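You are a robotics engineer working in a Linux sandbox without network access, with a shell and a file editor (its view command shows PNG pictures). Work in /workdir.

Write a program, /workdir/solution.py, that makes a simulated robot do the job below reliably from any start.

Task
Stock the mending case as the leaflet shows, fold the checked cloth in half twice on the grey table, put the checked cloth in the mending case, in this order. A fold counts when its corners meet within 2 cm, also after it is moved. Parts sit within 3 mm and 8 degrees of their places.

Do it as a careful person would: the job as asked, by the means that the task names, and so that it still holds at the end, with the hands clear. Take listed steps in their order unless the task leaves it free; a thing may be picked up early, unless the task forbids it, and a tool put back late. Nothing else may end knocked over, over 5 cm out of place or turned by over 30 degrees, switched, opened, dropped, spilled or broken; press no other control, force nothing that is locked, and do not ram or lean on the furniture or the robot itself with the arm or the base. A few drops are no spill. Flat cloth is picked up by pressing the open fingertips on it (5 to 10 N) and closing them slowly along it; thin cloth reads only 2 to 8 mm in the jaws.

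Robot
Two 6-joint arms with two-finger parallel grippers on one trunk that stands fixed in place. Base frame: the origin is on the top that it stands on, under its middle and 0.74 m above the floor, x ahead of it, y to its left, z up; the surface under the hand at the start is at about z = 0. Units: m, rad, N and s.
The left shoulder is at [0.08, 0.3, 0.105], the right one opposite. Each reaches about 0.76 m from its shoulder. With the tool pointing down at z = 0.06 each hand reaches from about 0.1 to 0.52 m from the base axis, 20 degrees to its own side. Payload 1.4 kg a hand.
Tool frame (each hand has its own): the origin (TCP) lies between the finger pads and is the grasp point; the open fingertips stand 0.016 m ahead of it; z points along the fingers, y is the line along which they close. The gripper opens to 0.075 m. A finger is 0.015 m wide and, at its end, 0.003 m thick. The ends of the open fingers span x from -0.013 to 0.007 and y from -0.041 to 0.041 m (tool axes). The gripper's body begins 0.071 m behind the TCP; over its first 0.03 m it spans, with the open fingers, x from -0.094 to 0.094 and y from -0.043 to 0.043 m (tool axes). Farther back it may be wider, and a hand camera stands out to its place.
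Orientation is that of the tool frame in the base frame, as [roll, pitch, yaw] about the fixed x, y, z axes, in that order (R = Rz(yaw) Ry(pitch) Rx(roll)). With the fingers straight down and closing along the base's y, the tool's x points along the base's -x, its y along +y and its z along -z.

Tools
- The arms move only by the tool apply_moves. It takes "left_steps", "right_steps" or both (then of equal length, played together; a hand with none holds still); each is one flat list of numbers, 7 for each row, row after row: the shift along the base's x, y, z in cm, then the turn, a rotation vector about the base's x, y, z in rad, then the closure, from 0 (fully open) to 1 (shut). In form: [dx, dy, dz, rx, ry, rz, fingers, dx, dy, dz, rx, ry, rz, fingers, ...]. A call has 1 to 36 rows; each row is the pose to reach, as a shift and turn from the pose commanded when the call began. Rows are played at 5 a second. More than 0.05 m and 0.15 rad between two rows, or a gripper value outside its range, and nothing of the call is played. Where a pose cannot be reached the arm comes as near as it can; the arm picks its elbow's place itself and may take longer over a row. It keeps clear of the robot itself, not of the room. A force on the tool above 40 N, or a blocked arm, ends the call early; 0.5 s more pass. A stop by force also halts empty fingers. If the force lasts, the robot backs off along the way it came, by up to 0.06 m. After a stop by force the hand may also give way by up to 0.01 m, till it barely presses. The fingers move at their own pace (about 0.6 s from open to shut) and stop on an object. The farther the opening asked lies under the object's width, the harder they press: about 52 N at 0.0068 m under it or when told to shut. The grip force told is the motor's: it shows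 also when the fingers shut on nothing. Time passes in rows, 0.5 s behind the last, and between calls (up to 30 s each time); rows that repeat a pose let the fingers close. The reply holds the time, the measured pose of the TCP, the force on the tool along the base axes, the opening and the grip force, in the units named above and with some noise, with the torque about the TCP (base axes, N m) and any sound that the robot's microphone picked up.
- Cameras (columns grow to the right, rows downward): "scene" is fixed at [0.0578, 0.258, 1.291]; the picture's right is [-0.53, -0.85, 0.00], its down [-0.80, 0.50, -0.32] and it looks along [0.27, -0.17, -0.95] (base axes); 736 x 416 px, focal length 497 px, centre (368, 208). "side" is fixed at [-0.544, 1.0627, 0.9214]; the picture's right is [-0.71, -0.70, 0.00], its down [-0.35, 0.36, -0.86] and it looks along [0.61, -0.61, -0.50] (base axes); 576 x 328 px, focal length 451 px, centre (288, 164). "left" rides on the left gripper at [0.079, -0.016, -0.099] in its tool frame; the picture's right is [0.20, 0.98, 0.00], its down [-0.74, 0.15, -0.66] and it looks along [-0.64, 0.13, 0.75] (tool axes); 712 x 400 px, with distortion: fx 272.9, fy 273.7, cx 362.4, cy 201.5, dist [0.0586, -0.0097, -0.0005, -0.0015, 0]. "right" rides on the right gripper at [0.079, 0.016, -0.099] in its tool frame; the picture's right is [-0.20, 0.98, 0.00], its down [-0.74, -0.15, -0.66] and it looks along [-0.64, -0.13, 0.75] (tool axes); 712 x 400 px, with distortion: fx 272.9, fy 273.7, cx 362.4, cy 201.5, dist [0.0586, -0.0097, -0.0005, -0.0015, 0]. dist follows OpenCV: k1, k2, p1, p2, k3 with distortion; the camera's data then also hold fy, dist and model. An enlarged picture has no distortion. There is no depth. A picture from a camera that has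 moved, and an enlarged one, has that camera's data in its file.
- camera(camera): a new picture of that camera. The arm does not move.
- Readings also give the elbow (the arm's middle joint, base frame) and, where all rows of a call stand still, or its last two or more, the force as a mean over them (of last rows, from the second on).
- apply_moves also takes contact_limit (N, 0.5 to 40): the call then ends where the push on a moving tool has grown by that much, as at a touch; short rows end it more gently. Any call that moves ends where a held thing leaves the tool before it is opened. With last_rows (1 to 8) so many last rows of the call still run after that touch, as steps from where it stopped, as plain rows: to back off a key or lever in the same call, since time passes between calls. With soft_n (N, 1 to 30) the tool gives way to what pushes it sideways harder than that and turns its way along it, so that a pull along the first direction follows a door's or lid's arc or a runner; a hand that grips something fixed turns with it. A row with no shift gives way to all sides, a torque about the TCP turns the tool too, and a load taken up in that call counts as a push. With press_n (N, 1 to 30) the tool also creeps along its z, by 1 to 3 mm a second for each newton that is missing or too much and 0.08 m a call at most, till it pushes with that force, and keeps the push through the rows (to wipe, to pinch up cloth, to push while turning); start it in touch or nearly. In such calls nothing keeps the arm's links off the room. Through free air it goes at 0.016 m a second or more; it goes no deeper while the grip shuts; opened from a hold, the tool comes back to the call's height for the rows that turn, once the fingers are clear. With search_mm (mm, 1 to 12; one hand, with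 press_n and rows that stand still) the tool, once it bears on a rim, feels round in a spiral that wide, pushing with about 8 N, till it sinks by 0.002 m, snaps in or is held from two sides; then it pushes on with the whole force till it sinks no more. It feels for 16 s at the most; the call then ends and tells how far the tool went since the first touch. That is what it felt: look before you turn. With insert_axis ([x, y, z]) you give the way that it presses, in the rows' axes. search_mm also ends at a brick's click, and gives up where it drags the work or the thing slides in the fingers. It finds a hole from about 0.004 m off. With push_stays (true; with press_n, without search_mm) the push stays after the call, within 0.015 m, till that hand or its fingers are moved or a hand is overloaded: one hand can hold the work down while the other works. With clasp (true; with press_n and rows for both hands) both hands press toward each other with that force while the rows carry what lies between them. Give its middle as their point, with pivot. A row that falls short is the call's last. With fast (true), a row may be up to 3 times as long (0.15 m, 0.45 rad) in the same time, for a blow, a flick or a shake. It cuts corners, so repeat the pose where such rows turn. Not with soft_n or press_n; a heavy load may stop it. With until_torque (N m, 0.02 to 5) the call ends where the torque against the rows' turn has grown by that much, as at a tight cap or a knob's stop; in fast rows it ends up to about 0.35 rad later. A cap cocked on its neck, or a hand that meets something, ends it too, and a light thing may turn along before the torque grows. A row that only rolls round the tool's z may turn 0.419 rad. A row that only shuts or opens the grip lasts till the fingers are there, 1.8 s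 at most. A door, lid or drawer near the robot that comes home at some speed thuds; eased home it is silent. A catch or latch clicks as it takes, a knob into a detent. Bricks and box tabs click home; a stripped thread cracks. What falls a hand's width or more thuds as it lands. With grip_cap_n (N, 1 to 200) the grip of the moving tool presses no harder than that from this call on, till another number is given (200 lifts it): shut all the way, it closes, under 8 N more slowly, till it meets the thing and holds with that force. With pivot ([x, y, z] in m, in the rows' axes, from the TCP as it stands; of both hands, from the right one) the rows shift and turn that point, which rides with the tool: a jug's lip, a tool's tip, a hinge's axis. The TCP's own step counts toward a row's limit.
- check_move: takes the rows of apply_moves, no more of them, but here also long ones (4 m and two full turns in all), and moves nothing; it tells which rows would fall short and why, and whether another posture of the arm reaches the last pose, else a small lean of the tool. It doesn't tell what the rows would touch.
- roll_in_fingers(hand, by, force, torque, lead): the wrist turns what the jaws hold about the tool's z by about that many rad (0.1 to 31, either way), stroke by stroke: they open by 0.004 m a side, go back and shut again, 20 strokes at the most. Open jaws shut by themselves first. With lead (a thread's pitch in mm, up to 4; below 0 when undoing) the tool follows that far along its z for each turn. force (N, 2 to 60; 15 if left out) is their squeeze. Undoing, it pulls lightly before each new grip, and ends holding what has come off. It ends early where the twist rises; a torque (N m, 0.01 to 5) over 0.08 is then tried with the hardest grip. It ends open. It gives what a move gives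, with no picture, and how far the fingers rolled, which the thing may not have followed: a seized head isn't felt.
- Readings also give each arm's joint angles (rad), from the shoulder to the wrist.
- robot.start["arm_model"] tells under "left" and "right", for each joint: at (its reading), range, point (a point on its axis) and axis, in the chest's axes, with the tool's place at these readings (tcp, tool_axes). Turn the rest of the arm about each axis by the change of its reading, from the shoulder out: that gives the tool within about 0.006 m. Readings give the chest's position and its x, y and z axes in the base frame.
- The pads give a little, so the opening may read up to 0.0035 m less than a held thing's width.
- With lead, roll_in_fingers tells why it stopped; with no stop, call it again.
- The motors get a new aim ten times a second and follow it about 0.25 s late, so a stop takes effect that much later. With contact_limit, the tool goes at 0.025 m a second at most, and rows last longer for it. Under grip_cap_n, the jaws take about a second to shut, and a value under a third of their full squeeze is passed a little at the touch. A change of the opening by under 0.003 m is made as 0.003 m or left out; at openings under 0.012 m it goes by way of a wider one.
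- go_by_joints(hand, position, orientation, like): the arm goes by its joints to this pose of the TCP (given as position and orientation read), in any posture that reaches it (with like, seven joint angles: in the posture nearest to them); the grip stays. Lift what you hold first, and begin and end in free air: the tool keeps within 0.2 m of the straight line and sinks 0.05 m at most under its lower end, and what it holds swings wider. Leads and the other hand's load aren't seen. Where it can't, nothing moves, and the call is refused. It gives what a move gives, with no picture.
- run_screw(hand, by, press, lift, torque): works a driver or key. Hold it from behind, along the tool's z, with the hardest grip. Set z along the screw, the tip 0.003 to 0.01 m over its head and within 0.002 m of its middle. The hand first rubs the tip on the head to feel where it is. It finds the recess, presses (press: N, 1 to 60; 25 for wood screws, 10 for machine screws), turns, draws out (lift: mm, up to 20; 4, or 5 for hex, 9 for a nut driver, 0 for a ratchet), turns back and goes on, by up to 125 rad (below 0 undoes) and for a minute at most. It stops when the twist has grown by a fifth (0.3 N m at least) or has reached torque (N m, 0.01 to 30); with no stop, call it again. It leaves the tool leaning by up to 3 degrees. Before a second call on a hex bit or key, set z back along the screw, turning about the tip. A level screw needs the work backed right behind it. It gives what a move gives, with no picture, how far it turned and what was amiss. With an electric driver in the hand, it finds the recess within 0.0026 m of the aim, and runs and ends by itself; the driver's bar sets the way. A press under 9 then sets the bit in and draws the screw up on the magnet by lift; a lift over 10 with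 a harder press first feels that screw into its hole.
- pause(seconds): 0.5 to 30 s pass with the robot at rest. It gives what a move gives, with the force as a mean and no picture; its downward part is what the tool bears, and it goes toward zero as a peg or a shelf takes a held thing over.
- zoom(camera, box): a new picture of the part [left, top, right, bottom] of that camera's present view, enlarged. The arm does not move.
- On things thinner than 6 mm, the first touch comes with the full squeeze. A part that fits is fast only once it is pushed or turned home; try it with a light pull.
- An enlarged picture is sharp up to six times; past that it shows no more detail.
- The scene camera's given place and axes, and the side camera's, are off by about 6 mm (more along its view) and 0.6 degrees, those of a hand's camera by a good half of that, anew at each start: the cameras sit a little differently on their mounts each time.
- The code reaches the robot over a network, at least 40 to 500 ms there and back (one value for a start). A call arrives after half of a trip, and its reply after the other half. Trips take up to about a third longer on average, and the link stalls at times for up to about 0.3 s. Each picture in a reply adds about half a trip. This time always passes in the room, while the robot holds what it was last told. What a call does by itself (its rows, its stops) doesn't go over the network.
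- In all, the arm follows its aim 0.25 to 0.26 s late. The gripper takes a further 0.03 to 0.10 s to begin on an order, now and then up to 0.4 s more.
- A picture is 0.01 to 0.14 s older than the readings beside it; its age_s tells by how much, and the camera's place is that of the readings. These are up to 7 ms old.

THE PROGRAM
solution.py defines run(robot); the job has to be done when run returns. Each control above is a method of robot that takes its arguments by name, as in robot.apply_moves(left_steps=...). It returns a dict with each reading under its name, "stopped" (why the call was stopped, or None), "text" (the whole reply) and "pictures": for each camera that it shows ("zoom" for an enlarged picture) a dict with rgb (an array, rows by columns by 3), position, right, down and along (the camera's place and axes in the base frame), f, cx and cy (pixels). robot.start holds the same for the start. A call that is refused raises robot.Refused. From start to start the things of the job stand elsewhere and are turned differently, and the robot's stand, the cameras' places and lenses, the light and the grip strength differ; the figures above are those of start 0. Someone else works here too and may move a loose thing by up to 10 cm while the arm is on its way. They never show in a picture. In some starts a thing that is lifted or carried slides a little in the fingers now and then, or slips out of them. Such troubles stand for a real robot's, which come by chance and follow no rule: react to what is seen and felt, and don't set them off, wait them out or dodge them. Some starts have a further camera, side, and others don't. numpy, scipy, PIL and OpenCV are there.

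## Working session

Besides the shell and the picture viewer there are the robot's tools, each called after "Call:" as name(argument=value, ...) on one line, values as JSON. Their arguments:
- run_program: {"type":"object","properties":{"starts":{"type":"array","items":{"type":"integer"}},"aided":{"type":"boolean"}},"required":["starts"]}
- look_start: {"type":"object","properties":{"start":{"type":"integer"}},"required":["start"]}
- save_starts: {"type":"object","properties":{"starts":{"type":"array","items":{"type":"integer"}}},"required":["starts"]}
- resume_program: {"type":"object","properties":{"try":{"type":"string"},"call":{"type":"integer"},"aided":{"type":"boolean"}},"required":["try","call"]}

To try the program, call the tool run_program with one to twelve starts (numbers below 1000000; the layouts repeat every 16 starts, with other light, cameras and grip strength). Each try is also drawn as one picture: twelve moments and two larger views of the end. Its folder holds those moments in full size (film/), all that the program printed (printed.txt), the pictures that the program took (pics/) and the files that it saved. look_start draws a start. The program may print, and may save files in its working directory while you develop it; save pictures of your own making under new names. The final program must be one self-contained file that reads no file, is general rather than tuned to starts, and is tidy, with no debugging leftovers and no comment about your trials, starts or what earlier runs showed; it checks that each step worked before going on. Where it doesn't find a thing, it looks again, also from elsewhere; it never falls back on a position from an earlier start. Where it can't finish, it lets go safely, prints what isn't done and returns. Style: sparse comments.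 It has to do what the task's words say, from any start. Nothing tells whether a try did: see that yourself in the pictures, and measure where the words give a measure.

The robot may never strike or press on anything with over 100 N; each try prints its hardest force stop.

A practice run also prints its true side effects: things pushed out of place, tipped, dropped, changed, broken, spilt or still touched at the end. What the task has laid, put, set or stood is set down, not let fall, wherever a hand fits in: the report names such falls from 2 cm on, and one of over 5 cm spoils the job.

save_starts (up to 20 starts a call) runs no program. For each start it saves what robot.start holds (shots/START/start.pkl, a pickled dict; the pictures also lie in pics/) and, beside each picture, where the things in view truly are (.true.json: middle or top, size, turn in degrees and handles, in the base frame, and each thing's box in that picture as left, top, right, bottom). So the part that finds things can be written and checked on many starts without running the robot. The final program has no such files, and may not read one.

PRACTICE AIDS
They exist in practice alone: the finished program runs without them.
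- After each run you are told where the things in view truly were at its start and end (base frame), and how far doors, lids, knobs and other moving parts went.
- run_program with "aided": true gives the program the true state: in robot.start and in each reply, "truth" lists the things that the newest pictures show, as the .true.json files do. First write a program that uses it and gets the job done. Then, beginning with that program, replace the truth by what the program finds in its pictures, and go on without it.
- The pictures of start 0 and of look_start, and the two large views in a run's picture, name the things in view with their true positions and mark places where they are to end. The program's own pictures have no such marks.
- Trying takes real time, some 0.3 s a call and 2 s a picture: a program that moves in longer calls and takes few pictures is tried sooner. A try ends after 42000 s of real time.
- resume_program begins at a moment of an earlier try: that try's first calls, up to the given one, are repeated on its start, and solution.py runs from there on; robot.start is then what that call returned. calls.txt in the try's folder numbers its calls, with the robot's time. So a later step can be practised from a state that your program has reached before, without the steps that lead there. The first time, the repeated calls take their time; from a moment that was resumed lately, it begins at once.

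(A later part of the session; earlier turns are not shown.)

```bash
cd /workdir && ./cs 060
```

```text
== 2
GAP 2.8 2.5
now down 437,252,1 445,-82,2 420,-79,8 401,243,11 | 401,231,7 421,-62,9
now open 437,252,1 445,-82,2 429,-79,4 416,246,3 | 407,232,28 426,-61,26
now flat 437,252,1 444,-82,1 428,-80,2 422,246,3 | 410,232,2 431,-60,6
sheet 0.94 03:-14,-6 z1,3 12:-13,2 z1,3 | max 15 0.014 0.51
GAP 3.4 3.6
held l1:12,3,11 l2:4,3,10 gaps 3.4 3.6
now down 239,109,1 259,102,11 258,96,15 246,95,3 | 257,90,14 271,-12,15
now open 238,109,1 253,103,19 240,100,18 246,96,3 | 269,95,40 278,-13,40
now open 250,110,1 251,99,17 241,100,13 258,97,3 | 254,90,33 269,-12,34
now open 252,109,1 255,99,17 244,100,13 261,98,3 | 244,105,32 273,-13,33
sheet 0.92 @248,79 3:8,-12,2 2:-9,-9,12 1:2,-10,16 | max 19 0.027 0.27
shut | @470,-58 3:-14,-7,2 2:-9,8,12 1:-11,-4,16 | max 19 0.029 0.25
GAP 6.7 [17.1 2. 1.7]
way | @479,-319 3:-11,-12,2 2:-3,-8,16 1:-5,-19,17 | max 25 0.041 0.24
way | @482,-290 3:-12,-9,2 2:-4,-7,16 1:-5,-16,17 | max 23 0.036 0.22
GAP 3.1
sheet 0.92 @482,-289 3:-12,-7,2 2:-4,-6,16 1:-5,-15,16 | max 22 0.037 0.24
== 9
GAP 2.7 2.6
now down 431,256,2 437,-74,1 409,-73,11 400,252,11 | 399,240,8 410,-58,10
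now open 433,256,3 437,-74,1 422,-73,4 412,252,10 | 402,239,27 414,-59,26
now flat 438,253,2 437,-75,1 427,-73,2 413,251,2 | 407,240,3 417,-58,4
sheet 0.93 03:-21,-3 z2,7 12:-10,1 z1,3 | max 21 0.015 0.52
GAP 4.3 8.3
held l1:12,3,12 l2:3,4,10 gaps 4.1 8.2
now down 240,133,1 261,124,10 259,118,16 243,110,3 | 258,114,13 262,-2,12
now open 239,133,1 252,127,18 239,120,18 243,113,3 | 268,117,40 272,-3,39
now open 245,132,1 247,130,15 235,118,13 249,113,3 | 250,114,35 257,-4,32
now open 246,128,1 249,127,15 237,113,13 252,109,3 | 243,131,33 264,-2,30
sheet 0.94 @253,113 3:6,-19,2 2:-9,-15,12 1:3,-1,14 | max 21 0.022 0.28
shut | @520,8 3:-18,-5,2 2:-14,9,12 1:1,-6,14 | max 22 0.027 0.27
GAP 7.0 [14.2 0.1 0.3]
way | @516,-258 3:-19,-6,2 2:-13,4,13 1:0,-11,15 | max 23 0.04 0.25
way | @520,-236 3:-19,-5,2 2:-14,-1,19 1:0,-10,15 | max 23 0.038 0.23
GAP 3.2
sheet 0.93 @520,-236 3:-20,-3,2 2:-15,-1,21 1:1,-10,16 | max 26 0.027 0.26
== 13
GAP 2.6 2.8
now down 451,279,1 433,-53,2 410,-48,8 408,277,10 | 407,264,7 409,-32,9
now open 451,279,1 433,-54,2 421,-48,4 421,277,4 | 410,265,30 413,-33,27
now flat 450,279,1 432,-54,1 419,-49,2 423,278,3 | 415,265,4 417,-33,5
sheet 0.91 03:-23,-2 z1,3 12:-11,7 z1,3 | max 23 0.014 0.52
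GAP 4.4 2.0
GAP 4.4 3.6
held l1:8,13,17 l2:13,2,9 gaps 4.2 3.6
now down 241,133,1 274,117,13 262,124,12 246,114,3 | 261,111,15 272,7,15
now open 241,134,1 250,122,20 243,125,18 246,114,2 | 272,115,42 280,7,37
now open 253,135,1 247,124,11 243,127,11 258,116,2 | 256,110,36 270,6,32
now open 263,135,1 257,125,11 253,128,12 267,117,2 | 256,126,35 275,8,32
sheet 0.89 @255,136 3:4,-18,1 2:-10,-7,11 1:-6,-10,10 | max 20 0.024 0.27
shut | @466,53 3:-19,-4,1 2:-7,9,12 1:-10,4,9 | max 20 0.023 0.26
GAP 4.2 [15. 1.3 1.5]
way | @465,-208 3:-21,-6,1 2:-9,4,13 1:-11,0,11 | max 21 0.032 0.25
way | @450,-183 3:-20,-4,2 2:-8,0,16 1:-10,-1,18 | max 20 0.041 0.23
GAP 3.6
sheet 0.92 @450,-182 3:-21,0,1 2:-9,-1,16 1:-11,1,21 | max 23 0.031 0.25
== 29
GAP 2.6 2.9
now down 434,299,1 443,-34,2 418,-33,7 396,290,12 | 400,279,7 417,-17,8
now open 434,299,1 443,-34,2 428,-33,4 412,292,3 | 404,280,29 422,-16,32
now flat 434,299,1 443,-34,1 425,-33,3 418,293,3 | 409,280,2 426,-16,9
sheet 0.93 03:-16,-7 z1,3 12:-14,2 z1,3 | max 17 0.015 0.53
GAP 3.8 8.1
held l1:12,0,11 l2:5,1,10 gaps 3.6 7.8
now down 250,165,1 273,156,11 272,151,17 265,159,3 | 273,143,15 275,40,12
now open 250,165,1 269,162,19 252,158,16 265,160,3 | 281,148,42 285,39,37
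now open 259,165,1 263,159,16 249,155,13 275,161,3 | 265,146,34 275,40,31
now open 260,162,1 265,158,16 252,151,14 276,160,3 | 261,161,32 279,39,30
sheet 0.91 @260,148 3:16,-2,2 2:-8,-11,13 1:5,-4,15 | max 27 0.027 0.28
shut | @486,40 3:-5,-16,2 2:-10,10,14 1:-5,-10,16 | max 29 0.026 0.27
GAP 8.7 [13.8 0.9 1.3]
way | @461,-207 3:-6,-15,2 2:-14,6,14 1:-7,-24,16 | max 30 0.039 0.26
way | @460,-184 3:-6,-7,2 2:-14,0,17 1:-7,-1,10 | max 22 0.033 0.23
GAP 8.2
sheet 0.93 @460,-185 3:-6,-9,2 2:-14,0,17 1:-7,-3,11 | max 22 0.03 0.24
== 45
GAP 2.7 2.7
now down 445,283,1 436,-51,1 412,-45,10 405,278,11 | 406,266,8 411,-28,10
now open 445,283,1 436,-51,1 423,-46,4 418,279,3 | 408,266,28 415,-29,32
now flat 445,283,1 436,-51,1 422,-47,3 421,279,3 | 413,267,3 420,-31,7
sheet 0.91 03:-22,-4 z1,3 12:-13,5 z1,3 | max 22 0.014 0.51
GAP 3.8 6.7
held l1:15,2,10 l2:10,2,7 gaps 3.5 6.7
now down 239,159,1 264,151,12 263,149,18 242,140,3 | 263,134,16 260,35,12
now open 238,159,1 260,155,20 240,154,15 243,140,3 | 272,139,42 270,33,36
now open 254,160,1 259,152,21 247,155,10 257,141,3 | 259,135,36 258,35,30
now open 264,160,1 269,152,18 257,154,9 268,141,2 | 261,150,34 264,34,31
sheet 0.94 @270,158 3:4,-19,1 2:-7,-6,8 1:5,-7,17 | max 20 0.027 0.27
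shut | @468,48 3:-19,-4,2 2:-4,3,8 1:-3,-14,16 | max 23 0.032 0.26
GAP 6.2 [14.9 2.5 1.1]
way | @476,-220 3:-18,-4,2 2:-1,-7,9 1:0,-25,15 | max 30 0.051 0.25
way | @480,-190 3:-18,-3,2 2:0,-5,9 1:3,-22,14 | max 30 0.044 0.23
GAP 3.0
sheet 0.91 @480,-188 3:-19,-2,2 2:-1,-4,10 1:3,-20,14 | max 30 0.036 0.26
```

```bash
cd /workdir
cat > x/c12.py <<'E'

def run(robot):
  try:
    f,rig=resume(robot); a=rig.left
    def C():
        rig.call('camera',camera='scene'); dev_cloth('now'); return true_corners(rig)
    c=C(); a.set_opening(0)
    def t(p,h): return at_tip(flat(p)+h*Z,hand_down(-PI/2,0))
    def peek():
        a.travel(at_tip(flat(c[1])+[.03,.035,.045],hand_down(-PI/2,.7))); a.set_opening(OPEN); a.look(c[1]+grid([-.04,.06],[-.02,.02],[-.01,.02])); a.set_opening(0)
    peek()
    for dx,F,w in ((.016,20,3),(.002,20,3)):
        p=c[1]+[dx,-.004,0]
        a.travel(t(p+.01*X,.045)); a.settle(t(p+.01*X,.025))
        a.follow([a.pressing(t(p+(h-.003)*.7*X,h),k*F) for h,k in ((.02,0),(.015,0),(.01,0),(.006,0),(.003,.2),(.003,.5),(.003,1),(.003,1))])
        rig.call('pause',seconds=w); C(); dev('tip',(tip(a.tool)-c[1])*1000)
        a.follow([t(p,h) for h in (.003,.01,.02,.04,.04)]); c=C(); peek()
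  except Exception as e: dev('CRASH',repr(e),[(x.name,x.lineno) for x in traceback.extract_tb(e.__traceback__)])
E
python3 rb.py "060_*" fold2 x/c12.py
```

```text
2119 lines
060_start13:fold2:160 060_start2:fold2:146 060_start29:fold2:146 060_start45:fold2:150 060_start9:fold2:143
```

```bash
cd /workdir && ls src x && wc -l src/*.py && cat x/c12.py && cat src/7_cloth.py
```

```text
src:
1_geometry.py
2_vision.py
3_room.py
4_parts.py
5_robot.py
6_stock.py
7_cloth.py
dev_hooks.py

x:
_ids.py
_st.py
c1.py
c10.py
c11.py
c12.py
c2.py
c3.py
c4.py
c5.py
c6.py
c7.py
c8.py
c9.py
cal.py
clib.py
drape.py
erase.py
flip.py
fric.py
osc.py
peek.py
stock.py
   199 src/1_geometry.py
   295 src/2_vision.py
   130 src/3_room.py
   195 src/4_parts.py
   444 src/5_robot.py
   327 src/6_stock.py
   424 src/7_cloth.py
    83 src/dev_hooks.py
  2097 total

def run(robot):
  try:
    f,rig=resume(robot); a=rig.left
    def C():
        rig.call('camera',camera='scene'); dev_cloth('now'); return true_corners(rig)
    c=C(); a.set_opening(0)
    def t(p,h): return at_tip(flat(p)+h*Z,hand_down(-PI/2,0))
    def peek():
        a.travel(at_tip(flat(c[1])+[.03,.035,.045],hand_down(-PI/2,.7))); a.set_opening(OPEN); a.look(c[1]+grid([-.04,.06],[-.02,.02],[-.01,.02])); a.set_opening(0)
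    peek()
    for dx,F,w in ((.016,20,3),(.002,20,3)):
        p=c[1]+[dx,-.004,0]
        a.travel(t(p+.01*X,.045)); a.settle(t(p+.01*X,.025))
        a.follow([a.pressing(t(p+(h-.003)*.7*X,h),k*F) for h,k in ((.02,0),(.015,0),(.01,0),(.006,0),(.003,.2),(.003,.5),(.003,1),(.003,1))])
        rig.call('pause',seconds=w); C(); dev('tip',(tip(a.tool)-c[1])*1000)
        a.follow([t(p,h) for h in (.003,.01,.02,.04,.04)]); c=C(); peek()
  except Exception as e: dev('CRASH',repr(e),[(x.name,x.lineno) for x in traceback.extract_tb(e.__traceback__)])


# -------------------------------------------------------- seeing the cloth

CLOTH, LAYER = .333, .00105


def cloth_evidence(views, points):
    """Above zero where the views show blue at the points, below zero where they show none."""
    points, evidence = points + 2 * LAYER * Z, 0
    for view in views:
        pixels, weight = view.project(points), view.eye[2] / ((points - view.eye) ** 2).sum(-1)
        evidence = evidence + weight * (lookup(view.blueness, pixels) - .2) * view.shows(pixels)
    return evidence


class Sheet:
    """The rectangle round the cloth, and the share of it that the cloth fills."""

    def __init__(self, frame, size, filled=1.):
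        self.frame, self.size, self.filled = frame, np.array(size), filled
    def __repr__(self): return f'sheet {np.round(place(self.frame)[:2] * 1000)} {heading(self.frame[:3, 0]):.2f} {np.round(self.size * 1000)} {self.filled:.2f}'  #D

    def points(self, spare=0.):
        return apply(self.frame, grid(*[np.linspace(-half, half, 12) for half in self.size / 2 + spare], [0]))

    def edges(self):
        """For each edge: a frame in its middle with x inward, and the cloth's length and width from there."""
        return [(self.frame @ pose(0 * Z, rot(i * PI / 2 * Z)) @ pose(-self.size[i % 2] / 2 * X), *np.roll(self.size, i))
                for i in range(4)]

    def arc(self, drift, turn):
        """Closely spaced motions that drift and turn the cloth evenly; the drift turns along with the cloth."""
        middle = place(self.frame)
        shares = np.pad(np.linspace(0, 1, int((norm(drift) + .11 * abs(turn)) / .011) + 2), 2, 'edge')
        chords = (shares * np.sinc(shares * turn / 2 / PI))[:, None] * (rot(np.outer(shares * turn / 2, Z)) @ drift)
        return pose(middle + chords, rot(np.outer(shares * turn, Z))) @ pose(-middle)

    def tows(self, drift, turn):
        """Spots by which to tow the cloth so that friction turns it as asked, each with the drift that fits it."""
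        middle = place(self.frame)
        rests, spots = (self.points(spare) - middle for spare in (-.01, -.035))
        drifts = drift + grid(span(.24, .01), span(.24, .01), [0])
        drags = unit(drifts[:, None] + turn * np.cross(Z, rests))
        force, moment = drags.mean(1), np.cross(rests, drags)[..., 2:].mean(1)
        off_line = abs(force @ np.cross(Z, spots).T - moment) / (norm(force)[:, None] + 1e-6)
        misfit = norm(drifts - drift)[:, None] + 5 * off_line + .2 * abs(unit(force) @ spots.T - .04)
        return zip(misfit.min(0), middle + spots, drifts[misfit.argmin(0)])


def find_sheet(views, room):
    step = .0015
    along_x, along_y = span(TABLE_HALF[0], step), span(TABLE_HALF[1], step)
    points = apply(room.table, grid(along_x, along_y, [0])).reshape(len(along_x), -1, 3)
    blue = (cloth_evidence(views, points) > 0).astype(np.uint8)
    blue[blue > 0] = body_distance(points[blue > 0] + .01 * Z) > .01
    blue = cv2.morphologyEx(blue, cv2.MORPH_OPEN, np.ones((3, 3)))
    blue = cv2.morphologyEx(blue, cv2.MORPH_CLOSE, cv2.getStructuringElement(cv2.MORPH_ELLIPSE, (31, 31)))
    _, labels, stats, _ = cv2.connectedComponentsWithStats(blue)
    areas = np.r_[0, stats[1:, cv2.CC_STAT_AREA]] * step ** 2
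    if areas.max() < .004:
        return None
    middle, size, degrees = cv2.minAreaRect(points[labels == areas.argmax(), :2].astype(np.float32))
    return Sheet(planar(np.array([*middle, np.radians(degrees)])), size, areas.max() / np.prod(size))


def find_corner(views, guess, along, across, reach=.03):
    """The corner near the guess from which the cloth extends along and across; None if there is none."""
    for outside, inside, step, turns in ((reach + .02, reach + .04, .002, span(.24, .06)), (.02, .06, .0007, span(.15, .025))):
        steps = np.arange(-outside, inside, step)
        fits = []
        for turn in turns:
            axes = np.array([along, across]) @ rot(turn * Z).T
            evidence = cloth_evidence(views, guess + grid(steps, steps) @ axes).reshape(len(steps), -1) * step ** 2
            sums = evidence[::-1, ::-1].cumsum(0).cumsum(1)[::-1, ::-1]
            offset = steps[[*np.unravel_index(sums.argmax(), sums.shape)]] - step / 2
            fits.append((sums.max() - evidence.clip(0).sum(), (evidence > 0).sum() * step ** 2, offset, axes))
        _, area, offset, (along, across) = max(fits, key=lambda fit: fit[0])
        if area < .0004 or offset.min() < .006 - outside:
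            return None
        guess = guess + offset @ [along, across]
    return guess


# ----------------------------------------------------------------- folding

PINCH_FORCE, PIN_FORCE = 9, 3.5
T = dict(hang=.34, short=.028, along=.001, land=(-.016, -.008), side=.002, depth=.028, stretch=0., step=.004, lateral=0., force=9, lead=.004, path=((.19, .045), (.12, .045), (.03, .032), (0, .014), (.056, .012), (.064, .012)))  #D


def squeeze(rig, poses, opening):
    """Shut the fingers slowly while the hands take the poses given for each opening."""
    openings = np.r_[np.linspace(opening, .012, 10)[1:], np.zeros(8)]
    for _ in range(4):
        try:
            return rig.play({arm: ([posed(max(each, .01)) for each in openings], openings)
                             for arm, posed in poses.items()}, grip_cap_n=200)
        except Stopped as stop:
            # Cloth that gives way between the fingers is reported as a lost hold.
            if 'left the tool' not in str(stop):
                raise
            openings = openings[openings <= max(arm.gap for arm in poses)]


class Fold:
    """Both hands pinch up the far end of the cloth and bring it onto the other end."""

    def __init__(self, rig, sheet):
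        self.rig, self.arms = rig, rig.arms
        edge, _, width = min(sheet.edges(), key=lambda each: each[0][0, 0])
        self.onward = edge[:3, 0]
        self.corners = {arm: place(edge) - width / 2 * self.inward(arm) for arm in self.arms}
        self.insets, self.splays = dict(zip(self.arms, self.INSETS)), dict(zip(self.arms, self.SPLAYS))

    def inward(self, arm):
        return np.cross(Z, self.onward) * (1 if arm is self.rig.left else -1)

    def tool(self, arm, onward, height, tilt=0., opening=0.):
        """The pose with the rear fingertip at this place from the hand's corner; a tilt points the fingers back."""
        turn = rot(tilt * np.cross(Z, self.onward))
        matrix = turn @ hand_down(heading(self.inward(arm)), self.splays[arm])
        point = self.corners[arm] + self.insets[arm] * self.inward(arm) + onward * self.onward
        return at_tip(point + (height + .006 * abs(matrix[2, 0])) * Z + opening / 2 * turn @ self.onward, matrix)

    def go(self, *stops, arms=None, step=.012, opening=None):
        self.rig.carry({arm: [self.tool(arm, *stop) for stop in stops] for arm in arms or self.arms}, step, opening)

    def see_corners(self, arms, toward, reach=.03):
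        overview = self.rig.look(np.vstack([corner + grid([-.1, .1], [-.1, .1], [0]) for corner in self.corners.values()]))
        for arm in arms:
            corner = find_corner([arm.look(), overview], self.corners[arm], toward * self.onward, self.inward(arm), reach)
            dev_corner(arm, corner)  #D
            if corner is None:
                raise Trouble('a corner of the cloth is not where it should be')
            self.corners[arm] = corner

    def spacing(self):
        return norm(self.corners[self.rig.left] - self.corners[self.rig.right])

    def square_up(self, middle):
        spacing, self.onward = self.spacing() + T['stretch'], -X
        self.corners = {arm: middle - spacing / 2 * self.inward(arm) for arm in self.arms}

    def aim_at_other_end(self, toward):
        """Take the corners of the lying end as the goal, as far as the spacing of the held ones allows."""
        (left, right), spacing = self.arms, self.spacing()
        dev('guess', *self.corners.values())  #D
        self.see_corners(self.arms, toward, .05)
        dev('found', *self.corners.values()); dev_held(self.arms); dev_now(self.rig, 'aimed')  #D
        across = unit(self.corners[right] - self.corners[left])
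        self.onward = np.cross(across, Z)
        if self.LAYERS == 1:
            self.corners[left] = self.corners[left] + ((self.spacing() - spacing) / 2 - T['along']) * across
        self.corners[right] = self.corners[left] + spacing * across
        self.within_reach(.75)

    def within_reach(self, most_splay):
        """Splay the hands as far as they need to reach their corners; returns whether that is enough."""
        for arm in self.arms:
            while not arm.reaches(np.array([self.tool(arm, 0, height) for height in (0, .02)]), .08).all():
                self.splays[arm] += .04
                if self.splays[arm] > most_splay:
                    return False
        return True

    def take_up(self):
        arms = self.arms
        for arm in arms:
            arm.set_opening(.04)
            arm.travel(*arm.leaning([shifted(self.tool(arm, .05, .05), -.07 * (self.LAYERS - 1) * self.inward(arm))]))
        for attempt in range(4):
            self.pinch(arms, attempt)
            dev('GAP', *[arm.gap * 1000 for arm in self.arms])  #D
            arms = [arm for arm in self.arms if arm.gap < (.6 + .7 * self.LAYERS) * LAYER]
            if not arms:
                return
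        raise Trouble('the fingers did not catch the cloth')

    def pinch(self, arms, attempt):
        """Gather the edge between one fingertip on the cloth and one beside it."""
        outside, tilt = .008 + .002 * attempt, -.01 - .02 * self.LAYERS
        opening = .029 + .003 * self.LAYERS + outside
        for arm in arms:
            arm.set_opening(opening)
        self.go((-outside, .04, tilt, opening), arms=arms)
        self.see_corners(arms, 1)
        for arm in arms:
            arm.settle(self.tool(arm, -outside, .002 + .005 * self.LAYERS, tilt, opening))
        self.rig.play({arm: ([arm.pressing(self.tool(arm, -outside, 0, tilt, opening), PINCH_FORCE * share)
                              for share in (0, .3, .6, 1, 1)], None) for arm in arms})
        dev_now(self.rig, 'pressed')  #D
        squeeze(self.rig, {arm: lambda gap, arm=arm: arm.pressing(self.tool(arm, -outside, 0, tilt, gap), PINCH_FORCE)
                           for arm in arms}, opening)
        dev_now(self.rig, 'shut')  #D
        self.go((0, 0), (.004, .012), arms=arms, step=.006)

    def settle(self, *stop):
        for arm in self.arms:
            arm.settle(self.tool(arm, *stop), .008)

    def pin_and_open(self, onward, toward, opening):
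        """Hold the cloth down with one finger while the other one opens, a little higher, onward or back."""
        openings = np.r_[0, 0, np.linspace(0, opening, 7)]
        forces = np.minimum(2 * np.arange(9), PIN_FORCE)
        self.rig.play({arm: ([arm.pressing(self.tool(arm, onward + min(toward, 0) * gap, 0, -.08 * toward, gap), force)
                              for gap, force in zip(openings, forces)], openings) for arm in self.arms})
        self.rig.carry({arm: [shifted(arm.tool, height * Z) for height in (.006, .032)] for arm in self.arms}, .008)
        dev_now(self.rig, 'open')  #D

    def stroke(self, onward, toward, length):
        self.go(*[(onward, .032, -.08 * toward)] * 3, opening=0)
        self.go((onward, .003 * self.LAYERS, -.08 * toward), step=.008)
        self.pin_and_open(onward, toward, length)

    def leave(self):
        self.rig.carry({arm: [shifted(arm.goal, .02 * Z), shifted(arm.goal, .05 * Z - .06 * self.inward(arm))] for arm in self.arms})
        [arm.look() for arm in self.arms]  #D


class FirstFold(Fold):
    """The cloth is lifted and laid down turned over, so that the crease left by the pinch ends up lying flat."""
    LAYERS, INSETS, SPLAYS = 1, (.021, .021), (.15, .15)

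    def make(self, beside):
        self.take_up()
        self.go((.02, .08, .1), (.02, .16, .4))
        self.square_up(beside + [.47, .19, 0])
        self.go((.01, .27, .8), (.01, T['hang'], 1.1), (.01, T['hang'], 1.1))
        dev_now(self.rig, 'hanging'); self.rig.look()  #D
        self.splays = dict(zip(self.arms, self.SPLAYS))
        self.go((.035, .31, 1), (.075, .28, .8), (.2, .16, .3))
        dev_now(self.rig, 'trailing')  #D
        self.corners = {arm: corner + .045 * self.onward for arm, corner in self.corners.items()}
        self.go((.115, .12, .1), (.06, .06))
        short = T['short']
        self.aim_at_other_end(1)
        self.go((short + .02, .035), (short + .004, .012))
        self.settle(short, .007)
        dev_now(self.rig, 'down')  #D
        self.rig.play({arm: ([self.tool(arm, short - gap, .007, 0, gap) for gap in (0, .01, .02, .02)], [.005, .01, .02, .02])
                       for arm in self.arms})
        self.go((short - .015, .035, 0, .02), step=.008)
        dev_now(self.rig, 'open')  #D
        self.go(*[(short - .007, .035)] * 2, opening=0)
        self.settle(short - .007, .022)
        self.rig.play({arm: ([arm.pressing(self.tool(arm, short - .014 + height / 3, height), force) for height, force in
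                              ((.016, 0), (.012, 1), (.008, 2), (.004, 3), (.002, 4), (.002, 4), (.002, 0), (.01, 0))], None) for arm in self.arms})
        dev_now(self.rig, 'flat')  #D
        self.leave()
        return Sheet(pose(np.mean([*self.corners.values()], 0) - CLOTH / 4 * X), [CLOTH / 2, CLOTH])


class SecondFold(Fold):
    """The far end is turned over onto the near one. The left hand has the corners, the right one the first fold."""
    LAYERS, INSETS, SPLAYS = 2, (.027, .03), (.6, .55)

    def make(self, beside):
        self.take_up()
        self.go((.03, .08))
        self.square_up(beside + [.28, .16, 0])
        self.splays = dict(zip(self.arms, (.68, .44)))
        self.go((-.14, .17, .3), (-.18, .17, .5), (-.09, .12, .3), (-.06, .05, .3))
        self.aim_at_other_end(-1)
        self.corners = {arm: corner + land * self.onward + T['side'] * Y for (arm, corner), land in zip(self.corners.items(), T['land'])}
        self.go((-.025, .04, .3), (-.004, .016, .35))
        self.settle(0, .01, .35)
        dev_now(self.rig, 'down')  #D
        self.stroke_open()
        self.leave()
        return Sheet(pose(np.mean([*self.corners.values()], 0) + (CLOTH / 4 - .02) * X), [CLOTH / 2, CLOTH / 2])

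    def stroke_open(self):
        """Let go of the pinched ridge, which now lies folded back, and stroke it flat."""
        self.rig.play({arm: ([shifted(arm.goal, .003 * Z)] * 3, .02) for arm in self.arms})
        self.rig.carry({arm: [shifted(arm.goal, height * Z - back * self.onward) for back, height in ((.008, .006), (.012, .03))]
                        for arm in self.arms}, .006)
        dev_now(self.rig, 'open')  #D
        self.stroke(-.014, 1, .055)
        self.insets[self.rig.left] = .014
        self.stroke(-.02, 1, .055)


class Folder:
    """Folds the cloth and lays it in the case."""

    def __init__(self, rig):
        self.rig, self.room, self.sheet = rig, rig.room, None
        self.tray = self.room.case @ pose(TRAY_MIDDLE, rot(PI / 2 * Z))
        self.beside = max(self.tray[1, 3] + .15, .55 * self.tray[1, 3] + .08) * Y

    def survey(self):
        """See all of the cloth, with a hand camera too where the scene camera's sight is blocked."""
        rig = self.rig
        area = self.sheet.points(.04) if self.sheet else self.room.free_spots(.05)
        views = []
        for attempt in range(5):
            if attempt < 2:
                for arm in rig.arms:
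                    arm.stand_aside(area)
                views = [rig.look(area + .3 * (area - area.mean(0)))]
            else:
                views += self.look_closer(area[cloth_evidence(views, area) == 0] if self.sheet else area)
            self.sheet = find_sheet(views, self.room)
            area = self.sheet.points(.015) if self.sheet else self.room.free_spots(.05)
            if self.sheet and (cloth_evidence(views, area) == 0).mean() <= .02 * attempt:
                dev_cloth(self.sheet)  #D
                return self.sheet
        raise Trouble('the cloth was not found')

    def look_closer(self, points):
        for arm in sorted(self.rig.arms, key=lambda arm: norm(points.mean(0) - place(arm.root))):
            tools = arm.viewpoints(points.mean(0), (.24, .42), 1500, .025)
            tools = tools[tools[:, 2, 3] > .1]
            with suppress(Trouble):
                arm.go_to_any(tools[np.argsort(.01 * arm.effort(tools) - arm.sees(tools, points).mean(1))])
                return [arm.look()]
        return []

    def slides(self, goal, turn):
        """Fingertip spots, drift and turn of slides toward the goal, best first. An open cloth needs both hands."""
        rig, sheet, middle = self.rig, self.sheet, place(self.sheet.frame)
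        choices = []
        for part in (turn, turn / 2, 0):
            drift, left_over = rot(-part / 2 * Z) @ (goal - middle) / np.sinc(part / 2 / PI), .12 * abs(turn - part)
            if sheet.size.min() > .7 * CLOTH:
                choices += [(left_over + abs(ahead), {rig.left: middle + [ahead, .115, 0], rig.right: middle + [ahead, -.115, 0]},
                             drift, part) for ahead in (0, -.05, .05)]
            else:
                choices += [(left_over + misfit + .01 * norm(spot - place(arm.root)), {arm: spot}, fitting, part)
                            for misfit, spot, fitting in sheet.tows(drift, part) for arm in rig.arms]
        return [choice[1:] for choice in sorted(choices, key=lambda choice: choice[0])]

    def plan_slide(self, goal, turn):
        def room_round(points):
            return np.minimum(self.room.distance(points), body_distance(points)).min()

        def way_for(arm, points, turns):
            for twist in (0, .5, -.5, 1, -1):
                yaws = heading(arm.outward(points.mean(0))) + turns - turns.mean() + twist
                way = np.array(arm.leaning(at_tip(points, hand_down(yaws))))
                if arm.clearance(shifted(way, .01 * Z), 0, alone=True).min() > .012:
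                    return way

        area = self.sheet.points() + .005 * Z
        for spots, drift, part in self.slides(goal, turn):
            motions = self.sheet.arc(drift, part)
            tracks = {arm: apply(motions, [spot])[:, 0] for arm, spot in spots.items()}
            if any(abs(norm(flat(track - place(arm.root))) - .39).max() > .2 for arm, track in tracks.items()):
                continue
            if room_round(apply(motions, area)) < min(room_round(area) - .005, .005):
                continue
            ways = {arm: way_for(arm, track, heading(motions[:, :3, 0])) for arm, track in tracks.items()}
            if all(way is not None for way in ways.values()):
                return motions, ways
        raise Trouble('there is no room to slide the cloth')

    def slide(self, goal, turn):
        """Slide the cloth along an arc under the fingertips. Returns the turn that was made."""
        rig = self.rig
        motions, ways = self.plan_slide(goal, turn)
        for arm in rig.arms:
            if arm not in ways:
                arm.stand_aside(apply(motions[::4], self.sheet.points(.05)).reshape(-1, 3))
        for arm, way in ways.items():
            arm.set_opening(0)
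            arm.travel(arm.raised(way[0], .05))
        rig.carry({arm: [shifted(way[0], .01 * Z)] for arm, way in ways.items()})
        rig.play({arm: ([arm.pressing(tool, min(2 * row, 3)) for row, tool in enumerate(way)], None)
                  for arm, way in ways.items()})
        rig.carry({arm: [shifted(way[-1], .05 * Z)] for arm, way in ways.items()})
        self.sheet.frame = motions[-1] @ self.sheet.frame
        dev('slide', goal, turn, *[arm.side for arm in ways], *[tip(w[[0, -1]])[:, :2].round(2).ravel() for w in ways.values()], 'expect', self.sheet)  #D
        return heading(motions[-1, :3, 0])

    def arrange(self, goal, side, facing, play=.016):
        """Bring the cloth to the goal, with the edge that now faces side facing the given way."""
        for attempt in range(5):
            side = -min(self.sheet.edges(), key=lambda each: each[0][:3, 0] @ side)[0][:3, 0]
            turn = np.arctan2(np.cross(side, facing)[2], side @ facing)
            if max(.13 * abs(turn), norm(place(self.sheet.frame) - goal)) < play + .004 * attempt:
                return
            side = rot(.8 * self.slide(goal, turn) * Z) @ side
            self.survey()
        raise Trouble('the cloth does not slide')

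    def fold(self, kind):
        if kind is FirstFold:
            self.arrange(self.beside + [.3, .16, 0], X, X)
        else:
            self.arrange(self.beside + [.28, .125, 0], -Y, X)
        fold = kind(self.rig, self.sheet)
        if not fold.within_reach(.75):
            raise Trouble('the cloth is out of reach')
        dev('splays', *fold.splays.values()); save_state(self, self.rig, f'ready{kind.LAYERS}')  #D
        self.sheet = fold.make(self.beside)
        self.survey()

    def stow(self):
        """Draw the folded cloth over the case's side wall by its closed edge."""
        rig, arm, tray = self.rig, self.rig.right, self.tray
        rig.left.stand_aside(grid(np.linspace(.1, .55, 8), np.linspace(-.4, .2, 12), [0]))
        edge, length, width = max(self.sheet.edges(), key=lambda each: each[0][:3, 0] @ tray[:3, 0])
        opening, depth = T['depth'] + .015, T['depth']

        def tool(frame, inward, height, gap=.01):
            """The pose with the inner fingertip at this place and the outer one a cloth's thickness lower."""
            turn = rot(-T['step'] / (gap + .003) * Y)
            tools = frame @ at_tip([inward, T['lateral'], height] - gap / 2 * turn @ X, turn @ hand_down(-PI / 2, np.arange(0, .8, .02)))
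            return tools[arm.reaches(tools, .08).argmax()]

        arm.set_opening(opening)
        arm.travel(tool(edge, depth, .05, opening))
        arm.settle(tool(edge, depth, .02, opening))
        arm.follow([arm.pressing(tool(edge, depth, height, opening), force)
                    for height, force in ((.014, 0), (.008, 0), (.004, 2), (.004, 5), (.004, T['force']), (.004, T['force']))])
        arm.look(); dev_cloth('beside'); dev('tip', apply(inverse(edge), tip(arm.tool)) * 1000)  #D
        squeeze(rig, {arm: lambda gap: arm.pressing(tool(edge, depth + min(.5 * (opening - gap), T['lead']), .004, gap), T['force'])}, opening)
        arm.look(); dev_cloth('shut'); dev('GAP', arm.gap * 1000, apply(inverse(edge), tip(arm.tool)) * 1000)  #D
        for stop in [tool(edge, depth - .005, .04), *(tool(tray, inward + depth - length / 2, height) for inward, height in T['path'])]:
            rig.carry({arm: [stop]}); rig.call('camera', camera='scene'); dev_cloth('way')
        arm.look(); dev_cloth('laid'); dev('GAP', arm.gap * 1000)  #D
        arm.follow([shifted(arm.goal, [0, gap / 2, gap / 4]) for gap in (.012, .02, .03)], [.012, .02, .03])
        arm.withdraw()
        self.sheet = Sheet(tray, [length, width])
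```

Call:
resume_program(try="060_start2", call=146, aided=true)

```text
start 2: the program ran to its end; ended at 300 s after 34 calls; force stops 0; side effects: none; picture: runs/061_start2/film.png
truly, at the start (base frame, m): cotton spool middle [0.306, -0.59, 0.017], turned 42.0 degrees; cotton spool middle [0.118, -0.582, 0.017], turned -128.0 degrees; cotton spool middle [0.396, -0.587, 0.017], turned -150.0 degrees; cotton spool middle [-0.015, -0.398, 0.017], turned 23.0 degrees; cotton spool middle [0.114, -0.524, 0.017], turned 66.0 degrees; pin pot middle [0.403, -0.642, 0.013], turned 72.0 degrees; thimble middle [0.24, -0.616, 0.011], turned 137.0 degrees; needle tube middle [0.537, -0.478, 0.031], turned -17.0 degrees; tape measure middle [0.127, -0.659, 0.008], turned 171.0 degrees; checked cloth middle [0.277, -0.04, 0.001], its own corners [[0.059, 0.07, 0.002], [0.166, -0.246, 0.001], [0.483, -0.146, 0.001], [0.377, 0.17, 0.001]], 100% lying open; grey table top [0.298, -0.17, 0.0], turned -90.0 degrees; mending case top [0.391, -0.392, 0.005], turned -90.0 degrees; mending case middle [0.348, -0.392, 0.017], turned -90.0 degrees; mending kit leaflet middle [0.613, -0.023, 0.143], turned -88.0 degrees
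truly, at the end (base frame, m): cotton spool middle [0.306, -0.59, 0.017], turned 42.0 degrees; cotton spool middle [0.118, -0.582, 0.017], turned -128.0 degrees; cotton spool middle [0.396, -0.587, 0.017], turned -150.0 degrees; cotton spool middle [-0.015, -0.398, 0.017], turned 23.0 degrees; cotton spool middle [0.114, -0.524, 0.017], turned 66.0 degrees; pin pot middle [0.403, -0.642, 0.013], turned 72.0 degrees; thimble middle [0.24, -0.616, 0.011], turned 137.0 degrees; needle tube middle [0.537, -0.478, 0.031], turned -17.0 degrees; tape measure middle [0.127, -0.659, 0.008], turned 171.0 degrees; checked cloth middle [0.337, 0.016, 0.005], its own corners [[0.248, 0.089, 0.001], [0.248, 0.08, 0.016], [0.238, 0.079, 0.012], [0.256, 0.076, 0.003]], 27% lying open; grey table top [0.298, -0.17, 0.0], turned -90.0 degrees; mending case top [0.391, -0.392, 0.005], turned -90.0 degrees; mending case middle [0.348, -0.392, 0.017], turned -90.0 degrees; mending kit leaflet middle [0.613, -0.023, 0.143], turned -88.0 degrees
```

```bash
cd /workdir && ./ln 1 | head -80
```

```text
== 061_start2
now | @248,79 3:8,-12,2 2:-9,-9,12 1:2,-10,16 | max 19 0.027 0.27
now | @248,80 3:8,-12,0 2:-9,-8,10 1:0,-10,11 | max 20 0.028 0.27
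tip [16.4 -3.7 -16.2]
now | @248,80 3:8,-12,2 2:-9,-9,13 1:2,-9,16 | max 20 0.028 0.27
now | @246,80 3:8,-12,1 2:-13,-8,1 1:-4,-10,2 | max 21 0.029 0.27
tip [2.5 -4.1 -16.7]
now | @248,81 3:8,-13,2 2:-10,-10,11 1:0,-9,15 | max 20 0.028 0.27
```

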